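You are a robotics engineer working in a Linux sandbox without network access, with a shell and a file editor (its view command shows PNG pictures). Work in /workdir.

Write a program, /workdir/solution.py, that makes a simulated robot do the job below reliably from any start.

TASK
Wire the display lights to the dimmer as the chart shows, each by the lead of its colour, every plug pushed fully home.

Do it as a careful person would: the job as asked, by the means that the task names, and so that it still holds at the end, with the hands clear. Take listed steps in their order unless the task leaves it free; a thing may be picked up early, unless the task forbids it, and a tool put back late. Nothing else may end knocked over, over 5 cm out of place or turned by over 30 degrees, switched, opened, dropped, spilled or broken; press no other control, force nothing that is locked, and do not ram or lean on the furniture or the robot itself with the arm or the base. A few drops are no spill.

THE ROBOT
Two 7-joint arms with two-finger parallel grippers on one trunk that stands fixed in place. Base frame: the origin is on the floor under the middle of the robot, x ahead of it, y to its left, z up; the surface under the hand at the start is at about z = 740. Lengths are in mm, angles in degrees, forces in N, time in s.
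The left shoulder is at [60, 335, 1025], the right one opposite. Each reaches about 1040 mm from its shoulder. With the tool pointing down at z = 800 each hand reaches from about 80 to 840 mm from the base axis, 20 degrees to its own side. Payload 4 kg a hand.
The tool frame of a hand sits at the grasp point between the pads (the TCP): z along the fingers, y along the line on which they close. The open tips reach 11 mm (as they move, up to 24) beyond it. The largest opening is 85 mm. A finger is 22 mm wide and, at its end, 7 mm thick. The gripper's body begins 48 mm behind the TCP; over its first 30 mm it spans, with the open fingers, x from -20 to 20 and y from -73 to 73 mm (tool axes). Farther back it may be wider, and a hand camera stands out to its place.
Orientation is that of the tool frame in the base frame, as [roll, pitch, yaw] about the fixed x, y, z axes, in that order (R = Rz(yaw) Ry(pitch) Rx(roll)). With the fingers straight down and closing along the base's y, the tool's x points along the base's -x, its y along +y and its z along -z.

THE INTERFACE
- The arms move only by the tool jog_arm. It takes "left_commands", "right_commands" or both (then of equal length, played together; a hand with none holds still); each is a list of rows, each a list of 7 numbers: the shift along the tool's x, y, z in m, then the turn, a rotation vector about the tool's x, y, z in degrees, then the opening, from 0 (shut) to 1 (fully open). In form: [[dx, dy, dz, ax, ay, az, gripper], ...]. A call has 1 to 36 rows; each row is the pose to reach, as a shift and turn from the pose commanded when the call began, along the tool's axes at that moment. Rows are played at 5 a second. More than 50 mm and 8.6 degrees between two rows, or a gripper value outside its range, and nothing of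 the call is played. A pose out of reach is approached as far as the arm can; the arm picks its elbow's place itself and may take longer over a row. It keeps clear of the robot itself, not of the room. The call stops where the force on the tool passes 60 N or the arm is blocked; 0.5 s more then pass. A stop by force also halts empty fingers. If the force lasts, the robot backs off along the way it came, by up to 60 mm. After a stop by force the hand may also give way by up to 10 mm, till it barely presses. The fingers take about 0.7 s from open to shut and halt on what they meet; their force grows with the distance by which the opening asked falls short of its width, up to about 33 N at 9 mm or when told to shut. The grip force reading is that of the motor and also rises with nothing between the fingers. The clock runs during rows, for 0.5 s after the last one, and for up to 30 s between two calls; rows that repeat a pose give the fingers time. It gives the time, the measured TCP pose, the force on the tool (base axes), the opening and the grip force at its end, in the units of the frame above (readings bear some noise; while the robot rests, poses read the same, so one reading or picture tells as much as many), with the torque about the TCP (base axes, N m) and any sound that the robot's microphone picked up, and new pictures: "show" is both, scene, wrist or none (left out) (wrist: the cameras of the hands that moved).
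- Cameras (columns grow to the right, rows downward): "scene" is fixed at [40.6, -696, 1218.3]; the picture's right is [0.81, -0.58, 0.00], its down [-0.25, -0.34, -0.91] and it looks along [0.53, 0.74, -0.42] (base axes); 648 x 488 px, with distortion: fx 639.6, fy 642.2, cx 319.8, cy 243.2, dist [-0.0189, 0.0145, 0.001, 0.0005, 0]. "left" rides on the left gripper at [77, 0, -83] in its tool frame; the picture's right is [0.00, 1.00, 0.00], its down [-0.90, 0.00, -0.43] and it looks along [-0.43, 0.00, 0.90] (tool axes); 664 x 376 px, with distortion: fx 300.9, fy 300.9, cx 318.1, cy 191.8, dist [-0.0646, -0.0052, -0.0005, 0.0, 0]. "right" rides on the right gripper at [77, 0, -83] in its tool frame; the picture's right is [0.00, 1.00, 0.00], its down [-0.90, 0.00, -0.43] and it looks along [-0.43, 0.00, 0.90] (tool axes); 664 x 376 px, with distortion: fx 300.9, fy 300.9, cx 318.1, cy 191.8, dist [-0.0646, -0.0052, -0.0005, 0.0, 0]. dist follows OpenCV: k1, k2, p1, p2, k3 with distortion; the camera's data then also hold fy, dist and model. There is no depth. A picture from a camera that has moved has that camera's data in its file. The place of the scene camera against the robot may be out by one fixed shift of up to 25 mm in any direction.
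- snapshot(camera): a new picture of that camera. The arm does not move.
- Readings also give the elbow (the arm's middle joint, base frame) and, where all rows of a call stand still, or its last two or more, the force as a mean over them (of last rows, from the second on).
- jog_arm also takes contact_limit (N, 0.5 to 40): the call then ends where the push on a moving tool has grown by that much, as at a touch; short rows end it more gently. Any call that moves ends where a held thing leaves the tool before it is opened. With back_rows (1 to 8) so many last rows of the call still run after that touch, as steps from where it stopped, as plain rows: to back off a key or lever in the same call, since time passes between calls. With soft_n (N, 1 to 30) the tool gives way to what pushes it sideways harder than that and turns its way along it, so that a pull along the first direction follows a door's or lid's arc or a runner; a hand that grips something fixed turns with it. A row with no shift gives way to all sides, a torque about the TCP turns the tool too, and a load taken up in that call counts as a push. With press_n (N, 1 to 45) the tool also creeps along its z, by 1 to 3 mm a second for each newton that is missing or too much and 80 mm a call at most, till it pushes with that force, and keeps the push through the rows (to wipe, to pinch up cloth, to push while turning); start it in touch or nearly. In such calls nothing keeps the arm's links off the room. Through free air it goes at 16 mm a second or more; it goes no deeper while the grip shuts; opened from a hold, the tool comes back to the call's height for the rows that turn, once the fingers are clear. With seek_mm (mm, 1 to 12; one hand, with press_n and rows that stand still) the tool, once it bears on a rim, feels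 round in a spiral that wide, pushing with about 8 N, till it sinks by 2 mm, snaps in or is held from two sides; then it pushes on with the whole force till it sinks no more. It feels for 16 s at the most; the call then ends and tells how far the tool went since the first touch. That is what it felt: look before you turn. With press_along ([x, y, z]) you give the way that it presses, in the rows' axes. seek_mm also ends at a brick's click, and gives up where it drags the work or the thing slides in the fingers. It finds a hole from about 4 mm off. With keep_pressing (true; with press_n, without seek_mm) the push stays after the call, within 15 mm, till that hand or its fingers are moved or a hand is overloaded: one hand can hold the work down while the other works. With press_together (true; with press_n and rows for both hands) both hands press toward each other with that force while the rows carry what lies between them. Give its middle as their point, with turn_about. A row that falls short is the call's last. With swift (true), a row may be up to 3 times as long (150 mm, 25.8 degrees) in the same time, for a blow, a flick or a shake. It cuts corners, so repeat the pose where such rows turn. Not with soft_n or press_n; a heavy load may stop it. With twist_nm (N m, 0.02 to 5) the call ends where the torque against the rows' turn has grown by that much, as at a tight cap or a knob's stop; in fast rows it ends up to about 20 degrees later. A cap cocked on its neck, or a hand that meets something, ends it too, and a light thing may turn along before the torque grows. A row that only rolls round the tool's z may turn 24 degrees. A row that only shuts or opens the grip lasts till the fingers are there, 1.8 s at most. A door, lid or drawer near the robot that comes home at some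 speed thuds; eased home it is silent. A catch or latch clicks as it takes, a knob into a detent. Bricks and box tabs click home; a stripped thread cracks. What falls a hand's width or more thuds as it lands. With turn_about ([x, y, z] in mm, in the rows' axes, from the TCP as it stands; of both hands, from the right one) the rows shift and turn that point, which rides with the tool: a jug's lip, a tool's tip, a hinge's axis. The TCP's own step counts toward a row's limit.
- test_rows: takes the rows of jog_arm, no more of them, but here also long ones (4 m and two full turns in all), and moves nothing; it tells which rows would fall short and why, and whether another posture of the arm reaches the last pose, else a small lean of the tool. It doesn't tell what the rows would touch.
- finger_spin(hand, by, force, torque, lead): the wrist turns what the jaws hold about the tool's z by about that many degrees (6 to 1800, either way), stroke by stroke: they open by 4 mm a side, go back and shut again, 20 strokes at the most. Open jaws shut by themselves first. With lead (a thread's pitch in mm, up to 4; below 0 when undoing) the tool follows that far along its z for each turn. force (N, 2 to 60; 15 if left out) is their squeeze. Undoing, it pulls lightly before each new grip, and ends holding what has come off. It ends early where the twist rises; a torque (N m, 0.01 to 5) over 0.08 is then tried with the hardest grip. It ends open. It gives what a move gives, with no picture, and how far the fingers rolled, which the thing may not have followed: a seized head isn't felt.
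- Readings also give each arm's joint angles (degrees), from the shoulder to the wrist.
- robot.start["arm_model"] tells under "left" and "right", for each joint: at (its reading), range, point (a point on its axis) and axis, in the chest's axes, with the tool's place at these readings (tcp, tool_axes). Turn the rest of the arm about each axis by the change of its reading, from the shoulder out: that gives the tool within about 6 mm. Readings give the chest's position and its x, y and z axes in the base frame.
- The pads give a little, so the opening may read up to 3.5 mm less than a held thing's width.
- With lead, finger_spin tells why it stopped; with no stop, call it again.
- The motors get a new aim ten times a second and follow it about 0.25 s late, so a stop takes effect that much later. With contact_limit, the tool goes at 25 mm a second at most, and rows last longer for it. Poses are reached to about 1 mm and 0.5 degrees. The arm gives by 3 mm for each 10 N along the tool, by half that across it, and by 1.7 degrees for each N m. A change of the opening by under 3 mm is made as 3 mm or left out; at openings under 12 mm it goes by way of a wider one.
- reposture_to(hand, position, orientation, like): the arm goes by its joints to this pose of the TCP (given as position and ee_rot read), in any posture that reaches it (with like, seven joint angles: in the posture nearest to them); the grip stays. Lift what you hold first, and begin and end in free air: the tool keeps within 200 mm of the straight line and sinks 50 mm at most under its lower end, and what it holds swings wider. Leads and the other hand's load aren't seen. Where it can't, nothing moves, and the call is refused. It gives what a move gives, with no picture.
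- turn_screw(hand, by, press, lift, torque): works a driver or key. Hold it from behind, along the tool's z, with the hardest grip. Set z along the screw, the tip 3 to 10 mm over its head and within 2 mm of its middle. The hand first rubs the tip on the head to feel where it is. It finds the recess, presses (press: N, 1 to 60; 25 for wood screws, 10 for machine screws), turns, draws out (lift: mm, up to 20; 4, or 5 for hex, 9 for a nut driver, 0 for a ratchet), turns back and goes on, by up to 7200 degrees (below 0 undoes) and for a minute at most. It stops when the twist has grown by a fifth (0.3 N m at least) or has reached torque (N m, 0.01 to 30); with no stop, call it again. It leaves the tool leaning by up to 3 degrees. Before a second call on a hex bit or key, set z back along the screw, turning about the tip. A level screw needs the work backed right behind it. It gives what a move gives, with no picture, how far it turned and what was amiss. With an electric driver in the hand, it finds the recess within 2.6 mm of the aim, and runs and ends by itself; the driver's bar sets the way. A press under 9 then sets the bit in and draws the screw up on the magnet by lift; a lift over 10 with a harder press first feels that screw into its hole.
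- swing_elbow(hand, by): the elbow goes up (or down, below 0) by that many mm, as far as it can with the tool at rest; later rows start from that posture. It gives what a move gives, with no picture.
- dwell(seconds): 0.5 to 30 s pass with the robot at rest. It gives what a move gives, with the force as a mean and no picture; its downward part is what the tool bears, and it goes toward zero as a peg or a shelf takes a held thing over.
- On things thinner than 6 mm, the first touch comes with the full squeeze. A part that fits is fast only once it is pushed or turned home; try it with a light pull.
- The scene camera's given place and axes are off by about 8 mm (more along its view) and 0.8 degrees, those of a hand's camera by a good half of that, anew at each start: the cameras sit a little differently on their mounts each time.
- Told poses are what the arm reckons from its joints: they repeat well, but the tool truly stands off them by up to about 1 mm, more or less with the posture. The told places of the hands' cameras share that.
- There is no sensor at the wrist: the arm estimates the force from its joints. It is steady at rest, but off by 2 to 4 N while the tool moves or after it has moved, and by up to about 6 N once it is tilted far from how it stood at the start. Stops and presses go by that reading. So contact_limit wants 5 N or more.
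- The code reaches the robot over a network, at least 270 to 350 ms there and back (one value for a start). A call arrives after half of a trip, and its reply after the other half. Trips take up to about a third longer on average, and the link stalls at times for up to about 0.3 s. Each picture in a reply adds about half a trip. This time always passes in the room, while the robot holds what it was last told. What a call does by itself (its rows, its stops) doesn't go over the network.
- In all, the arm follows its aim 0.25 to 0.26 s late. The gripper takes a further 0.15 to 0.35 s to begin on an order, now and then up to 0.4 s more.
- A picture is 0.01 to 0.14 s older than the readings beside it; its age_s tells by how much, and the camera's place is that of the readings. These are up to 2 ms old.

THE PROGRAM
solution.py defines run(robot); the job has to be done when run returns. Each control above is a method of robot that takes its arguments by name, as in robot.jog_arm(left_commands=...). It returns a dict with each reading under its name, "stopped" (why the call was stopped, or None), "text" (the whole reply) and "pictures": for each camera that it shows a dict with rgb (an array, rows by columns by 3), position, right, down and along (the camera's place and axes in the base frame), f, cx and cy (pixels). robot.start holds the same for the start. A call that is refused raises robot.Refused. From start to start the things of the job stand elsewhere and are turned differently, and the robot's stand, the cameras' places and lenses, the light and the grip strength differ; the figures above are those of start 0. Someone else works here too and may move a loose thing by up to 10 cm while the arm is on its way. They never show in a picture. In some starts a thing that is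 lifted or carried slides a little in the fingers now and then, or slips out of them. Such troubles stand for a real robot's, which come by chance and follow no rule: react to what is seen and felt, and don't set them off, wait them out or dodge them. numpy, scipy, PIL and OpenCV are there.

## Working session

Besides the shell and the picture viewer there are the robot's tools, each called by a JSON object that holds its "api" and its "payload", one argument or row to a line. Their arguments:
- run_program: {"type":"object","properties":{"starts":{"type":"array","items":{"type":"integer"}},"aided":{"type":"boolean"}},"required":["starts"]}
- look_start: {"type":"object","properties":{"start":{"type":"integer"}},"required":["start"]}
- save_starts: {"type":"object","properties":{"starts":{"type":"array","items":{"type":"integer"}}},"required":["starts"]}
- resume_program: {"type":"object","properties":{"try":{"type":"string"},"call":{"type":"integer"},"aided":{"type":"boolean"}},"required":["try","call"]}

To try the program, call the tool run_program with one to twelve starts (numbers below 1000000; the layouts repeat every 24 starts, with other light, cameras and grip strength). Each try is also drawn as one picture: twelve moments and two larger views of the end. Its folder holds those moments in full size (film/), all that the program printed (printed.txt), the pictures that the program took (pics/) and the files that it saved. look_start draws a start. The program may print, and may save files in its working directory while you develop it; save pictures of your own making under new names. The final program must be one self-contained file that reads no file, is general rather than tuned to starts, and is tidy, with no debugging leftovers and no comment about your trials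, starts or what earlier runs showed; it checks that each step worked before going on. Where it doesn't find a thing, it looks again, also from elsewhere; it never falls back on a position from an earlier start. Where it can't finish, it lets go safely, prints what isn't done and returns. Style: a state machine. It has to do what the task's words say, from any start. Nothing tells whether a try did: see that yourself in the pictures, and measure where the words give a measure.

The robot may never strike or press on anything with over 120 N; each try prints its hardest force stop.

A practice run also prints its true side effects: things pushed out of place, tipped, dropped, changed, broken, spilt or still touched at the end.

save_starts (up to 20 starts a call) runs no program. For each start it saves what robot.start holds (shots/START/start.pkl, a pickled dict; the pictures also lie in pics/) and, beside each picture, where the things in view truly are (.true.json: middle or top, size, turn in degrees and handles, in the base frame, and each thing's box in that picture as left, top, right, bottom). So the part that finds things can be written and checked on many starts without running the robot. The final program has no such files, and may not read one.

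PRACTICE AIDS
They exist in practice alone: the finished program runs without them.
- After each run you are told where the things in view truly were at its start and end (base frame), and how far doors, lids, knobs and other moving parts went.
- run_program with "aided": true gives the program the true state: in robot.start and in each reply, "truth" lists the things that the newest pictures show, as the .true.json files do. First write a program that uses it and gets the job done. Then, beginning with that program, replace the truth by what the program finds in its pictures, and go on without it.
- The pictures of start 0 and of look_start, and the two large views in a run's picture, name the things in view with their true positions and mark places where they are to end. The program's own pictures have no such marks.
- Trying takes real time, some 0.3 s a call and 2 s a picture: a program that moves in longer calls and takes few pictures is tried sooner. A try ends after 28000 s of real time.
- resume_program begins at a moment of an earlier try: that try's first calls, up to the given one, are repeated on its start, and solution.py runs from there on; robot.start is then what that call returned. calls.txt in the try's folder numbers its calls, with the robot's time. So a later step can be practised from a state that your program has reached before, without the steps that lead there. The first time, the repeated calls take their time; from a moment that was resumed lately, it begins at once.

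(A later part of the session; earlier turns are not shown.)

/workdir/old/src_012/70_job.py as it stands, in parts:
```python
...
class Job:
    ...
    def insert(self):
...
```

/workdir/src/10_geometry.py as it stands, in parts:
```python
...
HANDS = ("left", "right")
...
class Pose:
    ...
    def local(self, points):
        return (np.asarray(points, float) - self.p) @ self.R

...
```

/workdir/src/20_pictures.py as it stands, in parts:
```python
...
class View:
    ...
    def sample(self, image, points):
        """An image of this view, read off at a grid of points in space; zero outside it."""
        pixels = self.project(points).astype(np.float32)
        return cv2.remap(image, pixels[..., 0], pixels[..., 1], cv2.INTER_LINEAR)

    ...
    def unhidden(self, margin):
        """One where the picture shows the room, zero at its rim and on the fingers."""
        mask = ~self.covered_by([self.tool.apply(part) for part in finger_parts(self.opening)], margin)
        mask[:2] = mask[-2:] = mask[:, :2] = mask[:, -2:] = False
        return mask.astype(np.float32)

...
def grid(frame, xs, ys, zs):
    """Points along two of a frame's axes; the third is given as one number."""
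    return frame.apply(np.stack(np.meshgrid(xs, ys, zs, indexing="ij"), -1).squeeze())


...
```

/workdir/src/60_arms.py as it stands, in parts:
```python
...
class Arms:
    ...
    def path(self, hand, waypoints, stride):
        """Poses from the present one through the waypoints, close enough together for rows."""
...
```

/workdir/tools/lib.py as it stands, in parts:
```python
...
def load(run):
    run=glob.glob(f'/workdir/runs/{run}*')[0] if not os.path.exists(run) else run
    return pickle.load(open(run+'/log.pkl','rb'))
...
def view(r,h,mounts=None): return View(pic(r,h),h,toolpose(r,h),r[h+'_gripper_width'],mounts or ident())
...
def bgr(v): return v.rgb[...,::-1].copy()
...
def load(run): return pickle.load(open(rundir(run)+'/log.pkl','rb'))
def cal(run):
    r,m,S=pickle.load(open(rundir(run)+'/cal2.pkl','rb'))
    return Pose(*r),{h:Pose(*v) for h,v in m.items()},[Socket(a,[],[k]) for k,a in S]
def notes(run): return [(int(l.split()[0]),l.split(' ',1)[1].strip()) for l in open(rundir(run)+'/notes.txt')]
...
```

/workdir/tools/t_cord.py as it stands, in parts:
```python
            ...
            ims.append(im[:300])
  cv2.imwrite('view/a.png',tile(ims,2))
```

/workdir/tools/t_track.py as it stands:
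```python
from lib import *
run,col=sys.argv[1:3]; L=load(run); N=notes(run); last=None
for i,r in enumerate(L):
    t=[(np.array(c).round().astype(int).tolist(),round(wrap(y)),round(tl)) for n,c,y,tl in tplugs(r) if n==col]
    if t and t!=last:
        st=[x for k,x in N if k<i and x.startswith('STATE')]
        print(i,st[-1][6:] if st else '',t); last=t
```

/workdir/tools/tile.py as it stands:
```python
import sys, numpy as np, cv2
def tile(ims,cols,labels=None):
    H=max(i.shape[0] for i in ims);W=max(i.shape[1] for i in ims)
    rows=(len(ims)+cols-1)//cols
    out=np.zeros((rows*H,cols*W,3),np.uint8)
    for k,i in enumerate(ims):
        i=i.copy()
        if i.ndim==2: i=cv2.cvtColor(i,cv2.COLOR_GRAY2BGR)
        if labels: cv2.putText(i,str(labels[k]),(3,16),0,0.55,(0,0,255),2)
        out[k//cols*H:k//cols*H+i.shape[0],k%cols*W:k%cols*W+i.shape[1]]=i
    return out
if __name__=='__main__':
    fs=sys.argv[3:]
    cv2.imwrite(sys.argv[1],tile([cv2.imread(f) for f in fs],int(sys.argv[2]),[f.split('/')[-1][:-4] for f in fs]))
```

{"api": "run_program", "payload": {
  "starts": [3,9,12,13,14,15,16,17,18,19,22,23],
  "aided": true
}}

```text
start 3: the program ran to its end; ended at 822 s after 244 calls; force stops 0; side effects: none; picture: runs/016_start3/film.png
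truly, at the start (base frame, mm): red lead middle [608.0, 409.0, 743.0]; red plug middle [552.0, 275.0, 746.0], turned 167.0 degrees; red plug middle [603.0, 264.0, 746.0], turned 167.0 degrees; blue lead middle [641.0, -24.0, 743.0]; blue plug middle [560.0, 89.0, 746.0], turned 34.0 degrees; blue plug middle [603.0, 119.0, 746.0], turned 34.0 degrees; yellow lead middle [663.0, 322.0, 743.0]; yellow plug middle [614.0, 187.0, 746.0], turned 169.0 degrees; yellow plug middle [665.0, 177.0, 746.0], turned 169.0 degrees; black lead middle [423.0, -77.0, 738.0]; black plug middle [490.0, 51.0, 746.0], turned -38.0 degrees; black plug middle [531.0, 19.0, 746.0], turned -38.0 degrees
truly, at the end (base frame, mm): red lead middle [579.0, 322.0, 751.0]; red plug middle [464.0, 342.0, 748.0], turned -151.0 degrees; red plug middle [696.0, 160.0, 770.0], turned -91.0 degrees; blue lead middle [641.0, -24.0, 743.0]; blue plug middle [560.0, 89.0, 746.0], turned 34.0 degrees; blue plug middle [603.0, 119.0, 746.0], turned 34.0 degrees; yellow lead middle [598.0, -68.0, 766.0]; yellow plug middle [696.0, 79.0, 770.0], turned -89.0 degrees; yellow plug middle [696.0, -220.0, 770.0], turned -90.0 degrees; black lead middle [567.0, 162.0, 754.0]; black plug middle [696.0, 279.0, 770.0], turned -89.0 degrees; black plug middle [696.0, 40.0, 770.0], turned -90.0 degrees
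Not done: the red lead is not plugged into its light.
Not done: the blue lead is not plugged into the dimmer.
Not done: the blue lead is not plugged into its light.
{'survey': 17, 'haul': 3, 'give_up_grasp': 3, 'lay_down': 4}

start 9: the program ran to its end; ended at 816 s after 254 calls; force stops 0; side effects: none; picture: runs/016_start9/film.png
truly, at the start (base frame, mm): red lead middle [440.0, 154.0, 742.0]; red plug middle [479.0, 15.0, 746.0], turned -154.0 degrees; red plug middle [526.0, 38.0, 746.0], turned -154.0 degrees; blue lead middle [649.0, -160.0, 743.0]; blue plug middle [573.0, -43.0, 746.0], turned 32.0 degrees; blue plug middle [617.0, -16.0, 746.0], turned 32.0 degrees; yellow lead middle [606.0, 245.0, 743.0]; yellow plug middle [565.0, 106.0, 746.0], turned 174.0 degrees; yellow plug middle [616.0, 100.0, 746.0], turned 174.0 degrees; black lead middle [519.0, -211.0, 743.0]; black plug middle [458.0, -80.0, 746.0], turned 15.0 degrees; black plug middle [508.0, -66.0, 746.0], turned 15.0 degrees
truly, at the end (base frame, mm): red lead middle [570.0, -90.0, 755.0]; red plug middle [696.0, -230.0, 770.0], turned -92.0 degrees; red plug middle [696.0, 10.0, 770.0], turned -90.0 degrees; blue lead middle [590.0, 35.0, 759.0]; blue plug middle [473.0, 45.0, 750.0], turned -6.0 degrees; blue plug middle [696.0, -29.0, 770.0], turned -93.0 degrees; yellow lead middle [576.0, -219.0, 754.0]; yellow plug middle [696.0, -370.0, 770.0], turned -90.0 degrees; yellow plug middle [696.0, -71.0, 770.0], turned -90.0 degrees; black lead middle [516.0, -205.0, 743.0]; black plug middle [483.0, -63.0, 746.0], turned 3.0 degrees; black plug middle [508.0, -67.0, 746.0], turned 14.0 degrees
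Not done: the blue lead is not plugged into its light.
Not done: the black lead is not plugged into the dimmer.
Not done: the black lead is not plugged into its light.
{'survey': 18, 'haul': 2, 'lay_down': 3, 'roll': 1, 'give_up_grasp': 6}

start 12: the program ran to its end; ended at 631 s after 193 calls; force stops 0; side effects: none; picture: runs/016_start12/film.png
truly, at the start (base frame, mm): red lead middle [508.0, 245.0, 743.0]; red plug middle [477.0, 131.0, 746.0], turned 141.0 degrees; red plug middle [518.0, 99.0, 746.0], turned 141.0 degrees; blue lead middle [483.0, -206.0, 744.0]; blue plug middle [537.0, -76.0, 746.0], turned -35.0 degrees; blue plug middle [585.0, -99.0, 746.0], turned -32.0 degrees; yellow lead middle [612.0, 343.0, 743.0]; yellow plug middle [537.0, 231.0, 746.0], turned 140.0 degrees; yellow plug middle [577.0, 198.0, 746.0], turned 140.0 degrees; black lead middle [406.0, -199.0, 743.0]; black plug middle [421.0, -55.0, 746.0], turned -14.0 degrees; black plug middle [470.0, -70.0, 746.0], turned -22.0 degrees
truly, at the end (base frame, mm): red lead middle [518.0, -25.0, 751.0]; red plug middle [646.0, -130.0, 770.0], turned -91.0 degrees; red plug middle [646.0, 110.0, 770.0], turned -89.0 degrees; blue lead middle [551.0, 210.0, 759.0]; blue plug middle [646.0, 369.0, 770.0], turned 91.0 degrees; blue plug middle [646.0, 70.0, 770.0], turned -90.0 degrees; yellow lead middle [559.0, -73.0, 754.0]; yellow plug middle [646.0, -270.0, 770.0], turned -90.0 degrees; yellow plug middle [646.0, 30.0, 770.0], turned -91.0 degrees; black lead middle [526.0, 119.0, 757.0]; black plug middle [646.0, 230.0, 770.0], turned -90.0 degrees; black plug middle [646.0, -10.0, 770.0], turned -90.0 degrees
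{'survey': 12, 'lay_down': 3, 'withdraw': 1, 'inspect': 1}

start 13: the program ran to its end; ended at 767 s after 237 calls; force stops 0; side effects: none; picture: runs/016_start13/film.png
truly, at the start (base frame, mm): red lead middle [496.0, 321.0, 743.0]; red plug middle [404.0, 199.0, 746.0], turned 153.0 degrees; red plug middle [458.0, 190.0, 746.0], turned 153.0 degrees; blue lead middle [608.0, -236.0, 743.0]; blue plug middle [574.0, -101.0, 746.0], turned 13.0 degrees; blue plug middle [624.0, -89.0, 746.0], turned 13.0 degrees; yellow lead middle [490.0, 248.0, 744.0]; yellow plug middle [533.0, 110.0, 746.0], turned -152.0 degrees; yellow plug middle [579.0, 134.0, 746.0], turned -153.0 degrees; black lead middle [425.0, -203.0, 743.0]; black plug middle [430.0, -59.0, 746.0], turned -12.0 degrees; black plug middle [480.0, -70.0, 746.0], turned -12.0 degrees
truly, at the end (base frame, mm): red lead middle [564.0, -6.0, 756.0]; red plug middle [646.0, -130.0, 770.0], turned -90.0 degrees; red plug middle [646.0, 110.0, 770.0], turned -90.0 degrees; blue lead middle [529.0, 222.0, 751.0]; blue plug middle [646.0, 369.0, 770.0], turned -89.0 degrees; blue plug middle [646.0, 70.0, 770.0], turned -90.0 degrees; yellow lead middle [531.0, -122.0, 750.0]; yellow plug middle [646.0, -270.0, 770.0], turned -91.0 degrees; yellow plug middle [646.0, 29.0, 770.0], turned -89.0 degrees; black lead middle [547.0, 82.0, 754.0]; black plug middle [646.0, 229.0, 770.0], turned -89.0 degrees; black plug middle [646.0, -10.0, 770.0], turned -90.0 degrees
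{'survey': 15, 'withdraw': 1, 'lay_down': 4, 'give_up_grasp': 1, 'inspect': 2}

start 14: the program ran to its end; ended at 590 s after 180 calls; force stops 0; side effects: none; picture: runs/016_start14/film.png
truly, at the start (base frame, mm): red lead middle [507.0, 126.0, 743.0]; red plug middle [508.0, -18.0, 746.0], turned -169.0 degrees; red plug middle [559.0, -9.0, 746.0], turned -169.0 degrees; blue lead middle [586.0, -217.0, 743.0]; blue plug middle [525.0, -85.0, 746.0], turned 12.0 degrees; blue plug middle [575.0, -75.0, 746.0], turned 12.0 degrees; yellow lead middle [585.0, 200.0, 743.0]; yellow plug middle [567.0, 57.0, 746.0], turned -177.0 degrees; yellow plug middle [619.0, 60.0, 746.0], turned -177.0 degrees; black lead middle [499.0, -404.0, 743.0]; black plug middle [503.0, -259.0, 746.0], turned -12.0 degrees; black plug middle [554.0, -270.0, 746.0], turned -12.0 degrees
truly, at the end (base frame, mm): red lead middle [587.0, -69.0, 755.0]; red plug middle [696.0, -230.0, 770.0], turned -90.0 degrees; red plug middle [696.0, 10.0, 770.0], turned -91.0 degrees; blue lead middle [578.0, 103.0, 753.0]; blue plug middle [696.0, 269.0, 770.0], turned -88.0 degrees; blue plug middle [696.0, -30.0, 770.0], turned -90.0 degrees; yellow lead middle [577.0, -217.0, 752.0]; yellow plug middle [696.0, -370.0, 770.0], turned -91.0 degrees; yellow plug middle [696.0, -70.0, 770.0], turned -89.0 degrees; black lead middle [572.0, 0.0, 753.0]; black plug middle [696.0, 129.0, 770.0], turned -89.0 degrees; black plug middle [696.0, -110.0, 770.0], turned -90.0 degrees
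{'survey': 12, 'lay_down': 3, 'inspect': 1}

start 15: the program ran to its end; ended at 1124 s after 380 calls; force stops 0; side effects: dl yellow lead b does not stay where it was left; picture: runs/016_start15/film.png
truly, at the start (base frame, mm): red lead middle [522.0, 351.0, 743.0]; red plug middle [499.0, 208.0, 746.0], turned -179.0 degrees; red plug middle [551.0, 210.0, 746.0], turned -179.0 degrees; blue lead middle [489.0, -66.0, 744.0]; blue plug middle [414.0, 55.0, 746.0], turned 22.0 degrees; blue plug middle [462.0, 74.0, 746.0], turned 22.0 degrees; yellow lead middle [587.0, 211.0, 773.0]; yellow plug middle [520.0, 97.0, 746.0], turned 161.0 degrees; yellow plug middle [569.0, 79.0, 746.0], turned 161.0 degrees; black lead middle [498.0, -193.0, 743.0]; black plug middle [456.0, -54.0, 746.0], turned 6.0 degrees; black plug middle [508.0, -49.0, 746.0], turned 6.0 degrees
truly, at the end (base frame, mm): red lead middle [466.0, -21.0, 759.0]; red plug middle [596.0, -130.0, 770.0], turned -92.0 degrees; red plug middle [596.0, 109.0, 770.0], turned -88.0 degrees; blue lead middle [453.0, -97.0, 746.0]; blue plug middle [397.0, 8.0, 746.0], turned 3.0 degrees; blue plug middle [421.0, 2.0, 748.0], turned -47.0 degrees; yellow lead middle [381.0, -278.0, 699.0]; yellow plug middle [596.0, -270.0, 770.0], turned 90.0 degrees; yellow plug middle [314.0, -320.0, 499.0], turned 29.0 degrees; black lead middle [513.0, -137.0, 747.0]; black plug middle [380.0, -65.0, 746.0], turned 41.0 degrees; black plug middle [596.0, -10.0, 770.0], turned -91.0 degrees
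Not done: the blue lead is not plugged into the dimmer.
Not done: the blue lead is not plugged into its light.
Not done: the yellow lead is not plugged into the dimmer.
Not done: the black lead is not plugged into its light.
{'survey': 27, 'give_up_grasp': 7, 'lay_down': 15, 'roll': 12, 'withdraw': 1}

start 16: the program ran to its end; ended at 1122 s after 434 calls; force stops 0; side effects: dl red lead a on the floor; dl red lead b on the floor; picture: runs/016_start16/film.png
truly, at the start (base frame, mm): red lead middle [462.0, 161.0, 743.0]; red plug middle [422.0, 16.0, 746.0], turned 173.0 degrees; red plug middle [472.0, 23.0, 746.0], turned 177.0 degrees; blue lead middle [563.0, -247.0, 743.0]; blue plug middle [480.0, -129.0, 746.0], turned 24.0 degrees; blue plug middle [528.0, -107.0, 746.0], turned 24.0 degrees; yellow lead middle [530.0, 132.0, 743.0]; yellow plug middle [535.0, -12.0, 746.0], turned -169.0 degrees; yellow plug middle [586.0, -2.0, 746.0], turned -168.0 degrees; black lead middle [421.0, -399.0, 743.0]; black plug middle [444.0, -256.0, 746.0], turned -20.0 degrees; black plug middle [493.0, -273.0, 746.0], turned -20.0 degrees
truly, at the end (base frame, mm): red lead middle [379.0, -367.0, 4.0]; blue lead middle [527.0, 67.0, 751.0]; blue plug middle [646.0, 219.0, 770.0], turned -90.0 degrees; blue plug middle [646.0, -80.0, 770.0], turned -91.0 degrees; yellow lead middle [526.0, -268.0, 753.0]; yellow plug middle [646.0, -420.0, 770.0], turned -91.0 degrees; yellow plug middle [646.0, -120.0, 770.0], turned -89.0 degrees; black lead middle [517.0, -39.0, 753.0]; black plug middle [646.0, 80.0, 770.0], turned -90.0 degrees; black plug middle [646.0, -160.0, 770.0], turned -90.0 degrees
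Not done: the red lead is not plugged into the dimmer.
Not done: the red lead is not plugged into its light.
{'survey': 33, 'give_up_grasp': 1, 'inspect': 25}

start 17: the program ran to its end; ended at 526 s after 165 calls; force stops 0; side effects: none; picture: runs/016_start17/film.png
truly, at the start (base frame, mm): red lead middle [452.0, 90.0, 743.0]; red plug middle [440.0, -55.0, 746.0], turned -174.0 degrees; red plug middle [492.0, -49.0, 746.0], turned -174.0 degrees; blue lead middle [550.0, -200.0, 743.0]; blue plug middle [539.0, -56.0, 746.0], turned -6.0 degrees; blue plug middle [591.0, -61.0, 746.0], turned -6.0 degrees; yellow lead middle [605.0, 238.0, 743.0]; yellow plug middle [569.0, 97.0, 746.0], turned 176.0 degrees; yellow plug middle [621.0, 94.0, 746.0], turned 176.0 degrees; black lead middle [405.0, -349.0, 742.0]; black plug middle [450.0, -211.0, 746.0], turned -28.0 degrees; black plug middle [496.0, -236.0, 746.0], turned -28.0 degrees
truly, at the end (base frame, mm): red lead middle [516.0, -106.0, 755.0]; red plug middle [646.0, -230.0, 770.0], turned -90.0 degrees; red plug middle [646.0, 10.0, 770.0], turned -90.0 degrees; blue lead middle [554.0, 74.0, 754.0]; blue plug middle [646.0, 269.0, 770.0], turned -89.0 degrees; blue plug middle [646.0, -31.0, 770.0], turned -89.0 degrees; yellow lead middle [532.0, -199.0, 754.0]; yellow plug middle [646.0, -370.0, 770.0], turned -91.0 degrees; yellow plug middle [646.0, -70.0, 770.0], turned -92.0 degrees; black lead middle [516.0, 9.0, 753.0]; black plug middle [646.0, 130.0, 770.0], turned -90.0 degrees; black plug middle [646.0, -110.0, 770.0], turned -91.0 degrees
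{'survey': 11, 'lay_down': 2, 'inspect': 1}

start 18: the program ran to its end; ended at 1119 s after 353 calls; force stops 0; side effects: none; picture: runs/016_start18/film.png
truly, at the start (base frame, mm): red lead middle [565.0, 230.0, 744.0]; red plug middle [488.0, 118.0, 748.0], turned 167.0 degrees; red plug middle [547.0, 75.0, 746.0], turned 163.0 degrees; blue lead middle [650.0, -311.0, 743.0]; blue plug middle [618.0, -173.0, 746.0], turned 7.0 degrees; blue plug middle [666.0, -166.0, 746.0], turned 3.0 degrees; yellow lead middle [521.0, 148.0, 743.0]; yellow plug middle [551.0, 7.0, 746.0], turned -159.0 degrees; yellow plug middle [599.0, 28.0, 746.0], turned -163.0 degrees; black lead middle [619.0, -200.0, 743.0]; black plug middle [574.0, -63.0, 746.0], turned 7.0 degrees; black plug middle [625.0, -55.0, 746.0], turned 7.0 degrees
truly, at the end (base frame, mm): red lead middle [586.0, -68.0, 772.0]; red plug middle [696.0, -180.0, 771.0], turned -91.0 degrees; red plug middle [696.0, 59.0, 770.0], turned -89.0 degrees; blue lead middle [509.0, -96.0, 738.0]; blue plug middle [468.0, -148.0, 599.0], turned -7.0 degrees; blue plug middle [695.0, 20.0, 770.0], turned -92.0 degrees; yellow lead middle [577.0, -151.0, 754.0]; yellow plug middle [695.0, -319.0, 770.0], turned -93.0 degrees; yellow plug middle [696.0, -20.0, 770.0], turned -89.0 degrees; black lead middle [567.0, 49.0, 752.0]; black plug middle [696.0, 179.0, 770.0], turned -89.0 degrees; black plug middle [696.0, -60.0, 770.0], turned -91.0 degrees
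Not sure: the red lead was pushed into its light, but does not look fully home.
Not done: the blue lead is not plugged into its light.
{'survey': 32, 'lay_down': 10, 'withdraw': 1, 'inspect': 1, 'reseat': 1, 'give_up_grasp': 12, 'haul': 1, 'roll': 2}

start 19: the program ran to its end; ended at 1084 s after 354 calls; force stops 0; side effects: none; picture: runs/016_start19/film.png
truly, at the start (base frame, mm): red lead middle [409.0, 227.0, 743.0]; red plug middle [466.0, 96.0, 746.0], turned -144.0 degrees; red plug middle [494.0, 112.0, 746.0], turned -161.0 degrees; blue lead middle [622.0, -271.0, 743.0]; blue plug middle [571.0, -143.0, 746.0], turned 23.0 degrees; blue plug middle [619.0, -123.0, 746.0], turned 23.0 degrees; yellow lead middle [456.0, 69.0, 743.0]; yellow plug middle [474.0, -70.0, 746.0], turned -157.0 degrees; yellow plug middle [527.0, -61.0, 746.0], turned -163.0 degrees; black lead middle [382.0, -316.0, 741.0]; black plug middle [419.0, -176.0, 746.0], turned -25.0 degrees; black plug middle [466.0, -198.0, 746.0], turned -25.0 degrees
truly, at the end (base frame, mm): red lead middle [514.0, -165.0, 755.0]; red plug middle [643.0, -280.0, 769.0], turned -90.0 degrees; red plug middle [646.0, -41.0, 770.0], turned -89.0 degrees; blue lead middle [565.0, 37.0, 761.0]; blue plug middle [645.0, -82.0, 770.0], turned -86.0 degrees; blue plug middle [646.0, 220.0, 770.0], turned 90.0 degrees; yellow lead middle [556.0, -216.0, 760.0]; yellow plug middle [644.0, -419.0, 769.0], turned -95.0 degrees; yellow plug middle [645.0, -120.0, 769.0], turned -91.0 degrees; black lead middle [557.0, -29.0, 757.0]; black plug middle [646.0, 79.0, 770.0], turned -89.0 degrees; black plug middle [646.0, -160.0, 770.0], turned -91.0 degrees
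{'survey': 24, 'lay_down': 11, 'give_up_grasp': 3, 'roll': 1, 'haul': 1, 'inspect': 1}

start 22: the program ran to its end; ended at 589 s after 169 calls; force stops 0; side effects: none; picture: runs/016_start22/film.png
truly, at the start (base frame, mm): red lead middle [453.0, 277.0, 743.0]; red plug middle [412.0, 138.0, 746.0], turned 174.0 degrees; red plug middle [464.0, 133.0, 746.0], turned 174.0 degrees; blue lead middle [500.0, -287.0, 743.0]; blue plug middle [526.0, -145.0, 746.0], turned -21.0 degrees; blue plug middle [574.0, -163.0, 746.0], turned -21.0 degrees; yellow lead middle [576.0, 184.0, 743.0]; yellow plug middle [536.0, 62.0, 746.0], turned 150.0 degrees; yellow plug middle [581.0, 36.0, 746.0], turned 150.0 degrees; black lead middle [375.0, -166.0, 743.0]; black plug middle [366.0, -21.0, 746.0], turned -7.0 degrees; black plug middle [418.0, -28.0, 746.0], turned -7.0 degrees
truly, at the end (base frame, mm): red lead middle [468.0, -103.0, 751.0]; red plug middle [596.0, -230.0, 770.0], turned -90.0 degrees; red plug middle [596.0, 10.0, 770.0], turned -90.0 degrees; blue lead middle [476.0, 116.0, 752.0]; blue plug middle [596.0, 270.0, 770.0], turned -89.0 degrees; blue plug middle [596.0, -30.0, 770.0], turned -90.0 degrees; yellow lead middle [495.0, -212.0, 768.0]; yellow plug middle [596.0, -70.0, 770.0], turned -89.0 degrees; yellow plug middle [596.0, -370.0, 771.0], turned -92.0 degrees; black lead middle [466.0, 6.0, 754.0]; black plug middle [596.0, 130.0, 770.0], turned -90.0 degrees; black plug middle [596.0, -110.0, 770.0], turned -90.0 degrees
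{'survey': 11, 'lay_down': 2, 'inspect': 1}

start 23: the program ran to its end; ended at 514 s after 153 calls; force stops 0; side effects: none; picture: runs/016_start23/film.png
truly, at the start (base frame, mm): red lead middle [494.0, 230.0, 743.0]; red plug middle [429.0, 101.0, 746.0], turned 164.0 degrees; red plug middle [479.0, 86.0, 746.0], turned 164.0 degrees; blue lead middle [548.0, -206.0, 743.0]; blue plug middle [554.0, -62.0, 746.0], turned -8.0 degrees; blue plug middle [604.0, -74.0, 746.0], turned -13.0 degrees; yellow lead middle [604.0, 238.0, 743.0]; yellow plug middle [543.0, 112.0, 746.0], turned 159.0 degrees; yellow plug middle [592.0, 93.0, 746.0], turned 159.0 degrees; black lead middle [552.0, -124.0, 743.0]; black plug middle [554.0, 12.0, 746.0], turned -17.0 degrees; black plug middle [607.0, 18.0, 746.0], turned -11.0 degrees
truly, at the end (base frame, mm): red lead middle [595.0, 27.0, 764.0]; red plug middle [646.0, 110.0, 770.0], turned -90.0 degrees; red plug middle [646.0, -130.0, 770.0], turned -90.0 degrees; blue lead middle [532.0, 227.0, 752.0]; blue plug middle [646.0, 370.0, 770.0], turned -90.0 degrees; blue plug middle [646.0, 70.0, 770.0], turned -91.0 degrees; yellow lead middle [524.0, -118.0, 751.0]; yellow plug middle [646.0, -270.0, 770.0], turned -90.0 degrees; yellow plug middle [646.0, 29.0, 770.0], turned -89.0 degrees; black lead middle [518.0, 107.0, 750.0]; black plug middle [646.0, 230.0, 770.0], turned -90.0 degrees; black plug middle [646.0, -10.0, 770.0], turned -91.0 degrees
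{'survey': 10, 'lay_down': 1, 'inspect': 1}
```

```bash
cd /workdir; ls runs | grep 016; python tools/brief.py 016_start16 016_start15 016_start18 016_start19 | cut -c1-260
```

```text
016_start12
016_start13
016_start14
016_start15
016_start16
016_start17
016_start18
016_start19
016_start22
016_start23
016_start3
016_start9
== 016_start16
73 r bla 493,-275,72 s-4 D-60 >s-4 p0 t3 T h4.3 GIVEUP
== 016_start15
47 r yel 504,8,-74 s-4 D-320 >s4 p0 t0 F h-0.1 w20.0 GIVEUP
58 r yel 504,8,-75 s-4 D-320 >s-4 p6 t20 T h-0.1 w20.0 GIVEUP
82 l bla 453,-51,79 s-4 D180 >s4 p0 t12 F h-0.1 w11.8 lay [389 -90] 76
97 l blu 494,22,103 s-4 D20 | l blu 509,-48,103 arc72 i20 | r blu 510,-48,107 arc72 i20 >arc72 p1 t70 F h4.4 GIVEUP
112 r blu 494,19,108 s-4 D20 | r blu 517,-50,108 arc72 i20 >arc72 p0 t44 F h2.5 w0.4 GIVEUP
124 l yel 493,43,-52 arc60 i-20 >arc60 p1 t4 F h6.8 GIVEUP
134 l yel 558,148,-89 arc84 i-20 >arc74 p0 t0 F h0.1 w3.3 lay [489 150] -89
148 l yel 542,157,-39 s-4 D-20 >s-9 p0 t0 T h-0.1 w11.8 lay [449 170] -39
164 l yel 537,204,10 s-4 D-20 >s-4 p0 t0 T h0.2 w11.8 lay [509 250] 11
180 r yel 544,205,16 s-4 L10 D-20 >s-4 p0 t0 T h0.1 w11.8 lay [469 250] 17
196 l yel 469,277,-110 s-4 D-20 | l yel 469,274,44 s-4 D-20 >s-4 p0 t0 T h-0.1 w11.8 lay [449 210] 41
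213 l yel 449,211,36 s-4 D-20 >s-4 p0 t0 T h-0.4 w11.8 lay [389 230] 34
228 r yel 522,25,-13 s-4 D-320 >s-4 p0 t0 T h0.3 w11.8 lay [449 90] -14
244 r yel 445,108,12 s-4 D-320 GIVEUP
247 r blu 485,5,127 s-4 D20 >s-4 p0 t0 T h0.4 w15.9 lay [449 -30] 3
267 l yel 367,245,-101 s-4 D-20 | l yel 365,251,66 s-4 D-20 >s-4 p0 t0 T h-0.2 w11.8 lay [389 190] 62
284 l yel 391,187,57 s-4 D-20 >s-4 p0 t0 T h-0.2 w11.8 lay [429 250] 60
299 l yel 430,248,59 s-4 D-20 >s-4 p0 t0 T h-0.1 w11.8 lay [389 270] 60
314 l yel 388,262,-105 s-4 D-20 | r yel 389,267,60 s-4 D-20 >s-4 p0 t0 T h0.4 w11.8 lay [369 150] 64
333 l yel 383,138,26 s-4 D-20 >s-4 p0 t0 T h-0.1 w11.8 lay [489 190] 34
349 l yel 491,181,30 s-4 D-20 >s-4 p0 t0 T h-0.2 w11.8 lay [369 110] 30
364 l yel 343,134,59 s-4 D-20 GIVEUP
== 016_start18
99 l yel 553,6,-62 s4 i-320 >s4 p0 t81 F h0.6 w16.0 lay [469 -41] -62
114 l yel 496,-31,-70 s4 i-320 >s12 p4 t55 F h0.1 w16.0 lay [469 -81] -68
128 r yel 473,-88,-87 s-4 D-320 >s-4 p0 t0 T h0.1 w16.0 P gap5.1 off[-5.1 0.1 0.9] P gap2.1 off[-2.1 -0.1 2.6] S gap6.0 off[-6. -0.6 -0.1] lay [ 609 -321 ] 0
165 l blu 556,-94,103 arc48 i320 >arc48 p0 t25 F h-0.5 w3.2 lay [ 489 -161 ] 53 TANGLED [3.4, 2.8, -1.1]
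 INSP red True None >s-4 p0 t0 T h0.5 w0.0 GIVEUP
200 r blu 453,-148,138 arc42 i320 >arc42 p0 t14 F h-0.4 w2.9 HAUL 249
214 l blu 538,-116,57 s-4 D320 >s-4 p0 t0 T h0.2 w12.0 lay [509 -41] 60
230 l blu 513,-38,36 s-4 D320 GIVEUP
233 l blu 513,-38,45 s-4 D320 GIVEUP
236 l blu 480,-57,31 arc36 i320 GIVEUP
239 l red 575,-119,53 arc48 i-180 GIVEUP
242 l red 550,-144,45 arc84 i-180 GIVEUP
245 r red 582,-110,52 arc36 i-180 >arc36 p0 t37 F h2.3 w3.2 lay [ 609 -221 ] 52
272 l blu 497,-77,59 arc36 i320 GIVEUP
275 l blu 460,-85,66 arc72 i320 GIVEUP
278 l blu 455,-115,78 arc96 i320 GIVEUP
281 r blu 514,-41,38 s12 i320 | r blu 515,-40,54 s-14 i320 >s-14 p0 t0 F h0.3 w12.0 lay [ 549 -121 ] 53
298 l blu 546,-110,5 s-4 D320 GIVEUP
301 l blu 488,-119,19 arc60 i320 GIVEUP
304 r blu 467,-178,129 arc132 i320 >arc132 p0 t0 F h-0.0 w2.9 lay [469 -81] 179
320 r blu 557,-137,147 arc162 i320 >arc162 p0 t0 F h-0.1 w2.9 lay [ 469 -121 ] 146
335 l blu 564,-72,25 s12 i320 GIVEUP
338 r blu 562,-169,156 arc144 i320 >arc134 p0 t0 F h-0.2 w2.9 lay [509 -41] 58
== 016_start19
73 r bla 480,-267,-29 s-9 D180 >s-9 p0 t22 T h0.1 w12.1 lay [ 498 -120 ] -16 TANGLED [5.4, -3.4, -2.1]
91 r red 584,-186,-61 s-4 D-180 | r red 512,-120,-26 arc96 i-180 >arc96 p0 t7 F h4.0 GIVEUP
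103 r red 583,-186,-59 s-4 D-180 | l red 522,-127,-37 arc84 i-180 >arc84 p0 t0 F h-0.2 w2.0 lay [538 -80] -54
120 r blu 574,-144,119 s-9 D20 >s-9 p0 t88 T h6.6 GIVEUP
131 r blu 591,-175,117 arc36 i20 >arc36 p0 t0 F h-0.1 w3.2 lay [ 538 -220 ] 113
158 l red 517,-54,-71 arc48 i-180 >arc58 p0 t22 F h0.3 w2.4 lay [438 -0] -46
185 l bla 529,-115,-70 s-4 D180 >s-4 p0 t0 T h1.9 w12.4 lay [ 538 -180 ] -69
202 l bla 508,-60,-46 arc72 i180 >arc72 p0 t0 F h-0.0 w2.7 lay [518 -20] -46
216 l bla 518,-23,-48 s-4 D180 >s-4 p0 t0 T h0.0 w12.1 P gap0.3 off[-0.3 0.3 0.5] P gap-3.4 SNAP
230 r blu 607,-204,42 arc102 i320 >arc102 p0 t0 F h0.2 w1.2 lay [ 538 -180 ] 25
244 l blu 567,-203,18 s-4 L20 D320 >s-4 p0 t0 T h-0.5 w12.4 lay [ 458 -280 ] -9 TANGLED [1.0, -1.3, 2.1]
262 l blu 443,-330,-36 s-4 L20 D320 >s-4 p0 t0 T h-0.0 w18.9 GIVEUP
273 r blu 414,-307,-37 arc36 i320 >arc36 p0 t0 F h0.3 w2.0 lay [ 498 -220 ] -66
287 l blu 467,-237,-44 arc138 i320 >arc138 p1 t111 F h2.0 w2.0 lay [ 538 -220 ] -94
301 l blu 551,-162,-33 arc120 i320 >arc120 p0 t0 F h-0.5 w2.4 lay [478 -40] -51
315 r blu 379,-92,150 arc258 i320 >arc258 p0 t0 F h0.3 w2.7 HAUL 228
 INSP red True 1.3
```

View /workdir/runs/016_start16/film.png

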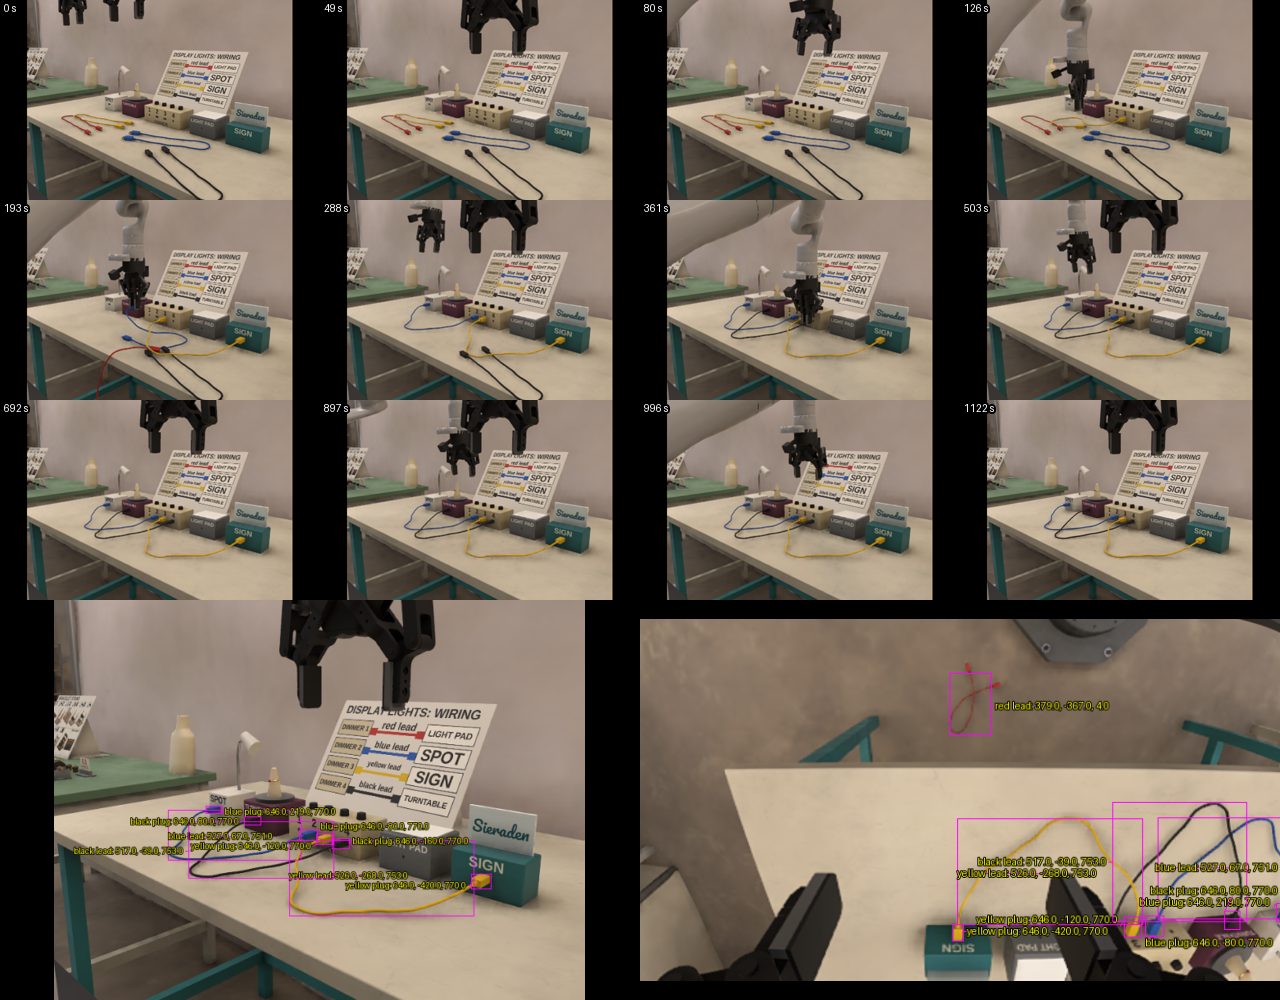

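```bash
cd /workdir && cat > tools/t_surv.py <<'EOF'
# top-down mosaics of the surveys: t_surv.py RUN [first [last]]
from lib import *
run=sys.argv[1]; L=load(run); N=notes(run); row,m,S=cal(run)
ks=[k for k,t in N if t.startswith('plugs')]
a=int(sys.argv[2]) if len(sys.argv)>2 else 0; b=int(sys.argv[3]) if len(sys.argv)>3 else 9999
ks=[k for k in ks if a<=k<=b][:15]
mid=np.mean([s.along for s in S]); ims=[]
for k in ks:
    pts=grid(row,np.arange(40,-340,-1.6),mid+np.arange(430,-430,-1.6),4.0)
    vs=[view(L[k],h,m) for h in HANDS]
    I=[v.sample(bgr(v),pts) for v in vs]; W=[v.sample(v.unhidden(3),pts) for v in vs]
    left=(row.local(pts)[...,1]>mid)
    use=np.where(left,(W[0]>0.5)|(W[1]<0.5),(W[0]>0.5)&(W[1]<0.5))
    im=np.where(use[...,None],I[0],I[1]).copy()
    mv=[t for kk,t in N if kk==k and t.startswith('move')]
    cv2.putText(im,'%d %s'%(k,' '.join(mv[0].split()[1:3]+mv[0].split()[-2:]) if mv else ''),(4,232),0,0.5,(0,255,0),1,cv2.LINE_AA)
    ims.append(im)
cv2.imwrite('view/a.png',tile(ims,3))
EOF
python tools/t_surv.py 016_start16 0 110; python tools/t_track.py 016_start16 red | head -40;  python tools/t_track.py 016_start16 yellow | head -30; grep -E "^(2[0-9]|3[0-9]|4[0-9]|5[0-9]) (move|plugs)" runs/016_start16/notes.txt
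```

```text
0  [([422, 16, 746], -97, 90), ([472, 23, 746], -93, 90)]
27 lift [([422, 16, 746], -97, 90), ([472, 23, 746], -95, 90)]
28 carry [([422, 16, 746], -97, 90), ([474, 20, 746], -104, 88)]
29 align [([422, 16, 746], -97, 90), ([474, 20, 746], -105, 88)]
40 lift [([422, 16, 746], -97, 90), ([466, 29, 756], -117, 49)]
41 carry [([393, -149, 377], -159, 12), ([419, -258, 750], -113, 81)]
42 align [([316, -125, 372], 168, 5), ([447, -278, 762], -79, 92)]
43 align [([331, -148, 348], 174, 4), ([465, -259, 751], -43, 75)]
44 push [([345, -172, 346], -177, 1), ([465, -259, 751], -45, 75)]
53 lift [([345, -172, 346], -177, 1), ([465, -259, 752], -47, 75)]
55 align [([347, -177, 341], -165, 2), ([464, -257, 752], -44, 76)]
77 grip [([349, -189, 340], -166, 3), ([465, -254, 754], -46, 58)]
78 give_up_grasp [([304, -261, 6], -72, 90), ([245, -365, 6], 19, 90)]
0  [([535, -12, 746], -79, 90), ([586, -2, 746], -78, 90)]
26 grip [([535, -12, 746], -79, 90), ([586, -2, 746], -79, 90)]
27 lift [([535, -12, 746], -79, 90), ([550, 13, 825], -79, 90)]
28 carry [([535, -17, 746], -56, 90), ([554, -121, 825], -1, 90)]
29 align [([535, -17, 746], -56, 90), ([627, -122, 770], 0, 90)]
30 align [([535, -17, 746], -56, 90), ([628, -121, 770], -1, 90)]
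31 push [([535, -17, 746], -56, 90), ([646, -120, 770], 0, 90)]
39 grip [([535, -17, 746], -57, 90), ([646, -120, 770], 0, 90)]
40 lift [([526, -5, 825], -57, 90), ([646, -120, 770], 0, 90)]
41 carry [([554, -420, 824], 0, 90), ([646, -120, 770], 0, 90)]
42 align [([626, -421, 770], 0, 90), ([646, -120, 770], 0, 90)]
43 align [([628, -421, 770], -1, 90), ([646, -120, 770], 0, 90)]
44 push [([646, -420, 770], 0, 89), ([646, -120, 770], 1, 90)]
45 release [([646, -420, 770], -1, 90), ([646, -120, 770], 1, 90)]
53 lift [([646, -420, 770], -1, 90), ([646, -120, 770], 0, 90)]
54 carry [([646, -420, 770], -1, 90), ([646, -120, 770], 1, 90)]
21 plugs red 422,13,-96 0.79 red 472,20,-93 0.74 blu 479,-128,113 0.85 blu 527,-107,114 0.80 yel 586,-5,-80 0.83 yel 536,-15,-80 0.83 bla 492,-271,73 0.81 bla 444,-253,73 0.79
21 move right yellow [587.  -5.] -81 arc 0.0 shift -4.0 lean 0.0 about 0.0 pin 0 trod 0 direct True -20
34 plugs red 474,18,-104 0.79 red 421,16,-97 0.78 blu 479,-127,113 0.85 blu 527,-107,114 0.81 yel 535,-18,-57 0.84 bla 492,-272,73 0.82 bla 444,-253,72 0.81
34 move right yellow [536. -18.] -57 arc 0.0 shift -4.0 lean 0.0 about 0.0 pin 0 trod 0 direct True -320
47 plugs red 464,-259,147 0.78 blu 479,-128,114 0.84 blu 529,-109,115 0.80 bla 492,-275,73 0.79
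47 move right blue [ 529. -109.] 116 arc 0.0 shift -4.0 lean 0.0 about 0.0 pin 0 trod 0 direct True 20
```

View /workdir/view/a.png

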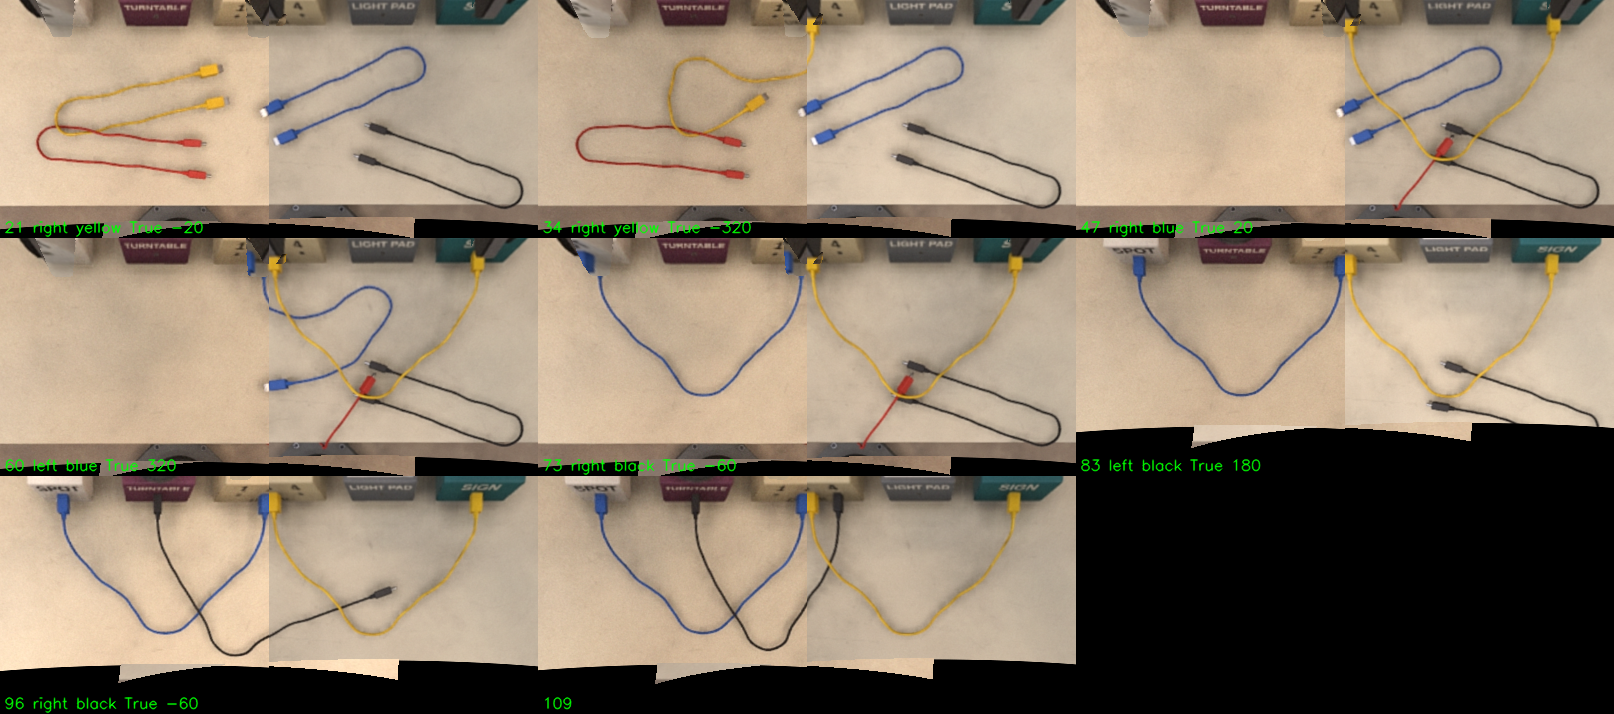

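```bash
cd /workdir && python tools/t_surv.py 016_start15 0 230; python tools/t_track.py 016_start15 yellow | head -60; python - <<'EOF'
import sys; sys.path.insert(0,'tools')
from lib import *
L=load('016_start15'); t=L[40]['truth']
print(type(t)); print(json.dumps(t)[:2500])
EOF
```

```text
0  [([520, 97, 746], -109, 90), ([569, 79, 746], -109, 90)]
28 carry [([520, 96, 746], -111, 90), ([569, 79, 746], -109, 90)]
40 lift [([497, 111, 757], -49, 53), ([569, 79, 746], -109, 90)]
41 carry [([499, 19, 756], 26, 59), ([594, 73, 748], -33, 90)]
42 align [([502, 6, 750], -73, 90), ([593, 72, 749], -48, 90)]
44 push [([502, 6, 750], -74, 90), ([593, 72, 749], -48, 90)]
52 grip [([502, 6, 750], -78, 90), ([593, 72, 749], -48, 90)]
53 give_up_grasp [([502, 6, 750], -76, 90), ([593, 72, 749], -48, 90)]
63 grip [([502, 7, 750], -80, 90), ([593, 72, 749], -48, 90)]
64 give_up_grasp [([502, 6, 750], -78, 90), ([593, 72, 749], -48, 90)]
75 lift [([507, -2, 749], -75, 90), ([593, 72, 749], -48, 90)]
77 align [([507, -3, 749], -75, 90), ([593, 72, 749], -48, 90)]
89 lay_down [([515, -19, 752], -69, 69), ([593, 72, 749], -47, 90)]
90 lay_down [([515, -23, 750], -73, 75), ([593, 72, 749], -47, 90)]
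92 release [([514, -21, 752], -71, 70), ([593, 72, 749], -47, 90)]
93 release [([514, -17, 749], -74, 83), ([593, 72, 749], -47, 90)]
95 release [([513, -17, 749], -74, 82), ([593, 72, 749], -47, 90)]
105 grip [([514, -18, 752], -74, 62), ([593, 72, 749], -47, 90)]
106 grip [([513, -17, 750], -74, 70), ([593, 72, 749], -47, 90)]
107 give_up_grasp [([516, -16, 749], -67, 83), ([593, 72, 749], -47, 90)]
117 grip [([517, -17, 752], -69, 62), ([593, 72, 749], -47, 90)]
118 grip [([516, -13, 749], -69, 82), ([593, 72, 749], -47, 90)]
119 give_up_grasp [([520, -11, 748], -69, 90), ([593, 72, 749], -47, 90)]
128 grip [([519, -12, 748], -69, 89), ([593, 72, 749], -47, 90)]
129 give_up_grasp [([519, -12, 748], -69, 88), ([593, 72, 749], -47, 90)]
139 grip [([519, -12, 748], -68, 88), ([592, 72, 749], -47, 90)]
140 lift [([518, -12, 746], -69, 89), ([532, 111, 756], 21, 62)]
141 lay_down [([518, -12, 746], -69, 88), ([517, 159, 756], 21, 62)]
142 lay_down [([518, -12, 746], -70, 88), ([522, 158, 749], -49, 90)]
143 release [([518, -12, 746], -70, 88), ([542, 153, 748], -47, 90)]
153 grip [([518, -12, 746], -70, 88), ([541, 152, 748], -60, 90)]
154 lift [([517, -10, 746], -69, 88), ([506, 174, 780], -62, 90)]
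155 lay_down [([517, -6, 747], -66, 87), ([449, 170, 780], -73, 90)]
156 lay_down [([517, -6, 747], -66, 87), ([448, 168, 787], -39, 90)]
157 lay_down [([517, -6, 747], -66, 87), ([448, 169, 763], -39, 90)]
158 release [([517, -6, 747], -64, 87), ([538, 199, 749], 14, 90)]
169 grip [([517, -6, 747], -64, 87), ([538, 196, 749], 137, 89)]
170 lift [([517, -6, 746], -64, 88), ([503, 190, 781], 135, 89)]
171 lay_down [([517, -6, 746], -64, 88), ([508, 250, 781], 132, 89)]
172 lay_down [([517, -6, 746], -63, 88), ([509, 252, 787], -171, 90)]
173 lay_down [([517, -6, 746], -63, 88), ([508, 252, 762], -171, 90)]
174 release [([517, -6, 747], -61, 88), ([543, 200, 749], 19, 90)]
185 grip [([517, -6, 747], -60, 88), ([544, 197, 748], 100, 89)]
186 lift [([517, -6, 746], -59, 88), ([505, 187, 780], 95, 89)]
187 lay_down [([517, -6, 746], -59, 89), ([467, 249, 779], 94, 89)]
188 lay_down [([517, -6, 746], -59, 88), ([468, 249, 788], 18, 89)]
189 lay_down [([517, -6, 746], -59, 88), ([468, 249, 762], 18, 89)]
190 release [([517, -6, 746], -59, 88), ([470, 274, 749], 44, 90)]
203 grip [([517, -6, 746], -59, 88), ([472, 272, 748], 162, 89)]
204 lift [([518, -2, 748], -51, 90), ([445, 249, 780], 161, 89)]
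205 lay_down [([519, 1, 749], -45, 90), ([449, 209, 780], 157, 89)]
206 lay_down [([519, 1, 749], -45, 90), ([448, 209, 774], 169, 89)]
207 lay_down [([519, 1, 748], -45, 90), ([449, 209, 748], 153, 89)]
208 release [([519, 1, 748], -45, 90), ([450, 209, 749], 38, 90)]
218 grip [([519, 1, 748], -45, 90), ([452, 207, 749], -12, 90)]
219 lift [([523, 24, 748], -16, 90), ([423, 187, 781], -21, 90)]
220 lay_down [([522, 24, 748], -18, 90), ([388, 229, 780], -44, 91)]
221 lay_down [([522, 24, 748], -18, 90), ([389, 229, 774], -28, 90)]
222 lay_down [([522, 24, 748], -13, 90), ([388, 229, 748], -24, 90)]
223 release [([522, 24, 748], -14, 90), ([378, 242, 749], 142, 88)]
<class 'list'>
[{"name": "red lead", "centre": [456.0, 26.0, 766.0], "corners": [[542.0, -123.0, 767.0], [575.0, -130.0, 770.0], [487.0, 207.0, 825.0], [448.0, 161.0, 800.0]], "top_z": 825.0}, {"name": "red plug", "centre": [596.0, -130.0, 770.0], "size": [12.0, 12.0, 46.0], "yaw": -90.0, "tilt": 89, "foot_top_z": [764.0, 776.0]}, {"name": "red plug", "centre": [505.0, 219.0, 825.0], "size": [12.0, 12.0, 46.0], "yaw": -56.0, "tilt": 90, "foot_top_z": [819.0, 831.0]}, {"name": "blue lead", "centre": [491.0, -72.0, 744.0], "corners": [[495.0, -169.0, 747.0], [552.0, -138.0, 743.0], [470.0, 55.0, 746.0], [420.0, 20.0, 746.0]], "top_z": 747.0}, {"name": "blue plug", "centre": [408.0, 38.0, 746.0], "size": [16.0, 12.0, 46.0], "yaw": 33.0, "tilt": 91, "foot_top_z": [740.0, 753.0]}, {"name": "blue plug", "centre": [462.0, 74.0, 746.0], "size": [16.0, 12.0, 46.0], "yaw": 22.0, "tilt": 90, "foot_top_z": [740.0, 752.0]}, {"name": "yellow lead", "centre": [550.0, 209.0, 804.0], "corners": [[576.0, 99.0, 746.0], [603.0, 266.0, 813.0], [529.0, 292.0, 818.0], [494.0, 128.0, 770.0]], "top_z": 834.0}, {"name": "yellow plug",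 "centre": [497.0, 111.0, 757.0], "size": [16.0, 12.0, 46.0], "yaw": -139.0, "tilt": 53, "foot_top_z": [736.0, 779.0]}, {"name": "yellow plug", "centre": [569.0, 79.0, 746.0], "size": [16.0, 12.0, 46.0], "yaw": 161.0, "tilt": 90, "foot_top_z": [740.0, 752.0]}, {"name": "black lead", "centre": [498.0, -193.0, 743.0], "corners": [[492.0, -297.0, 742.0], [529.0, -295.0, 742.0], [511.0, -70.0, 746.0], [459.0, -76.0, 746.0]], "top_z": 746.0}, {"name": "black plug", "centre": [456.0, -55.0, 746.0], "size": [12.0, 12.0, 46.0], "yaw": 7.0, "tilt": 90, "foot_top_z": [740.0, 752.0]}, {"name": "black plug", "centre": [508.0, -49.0, 746.0], "size": [12.0, 12.0, 46.0], "yaw": 6.0, "tilt": 90, "foot_top_z": [740.0, 752.0]}, {"name": "wiring chart", "centre": [862.0, 169.0, 873.0], "size": [420.0, 193.0, 265.0], "yaw": -82.0, "tilt": 0, "foot_top_z": [740.0, 1005.0]}]
```

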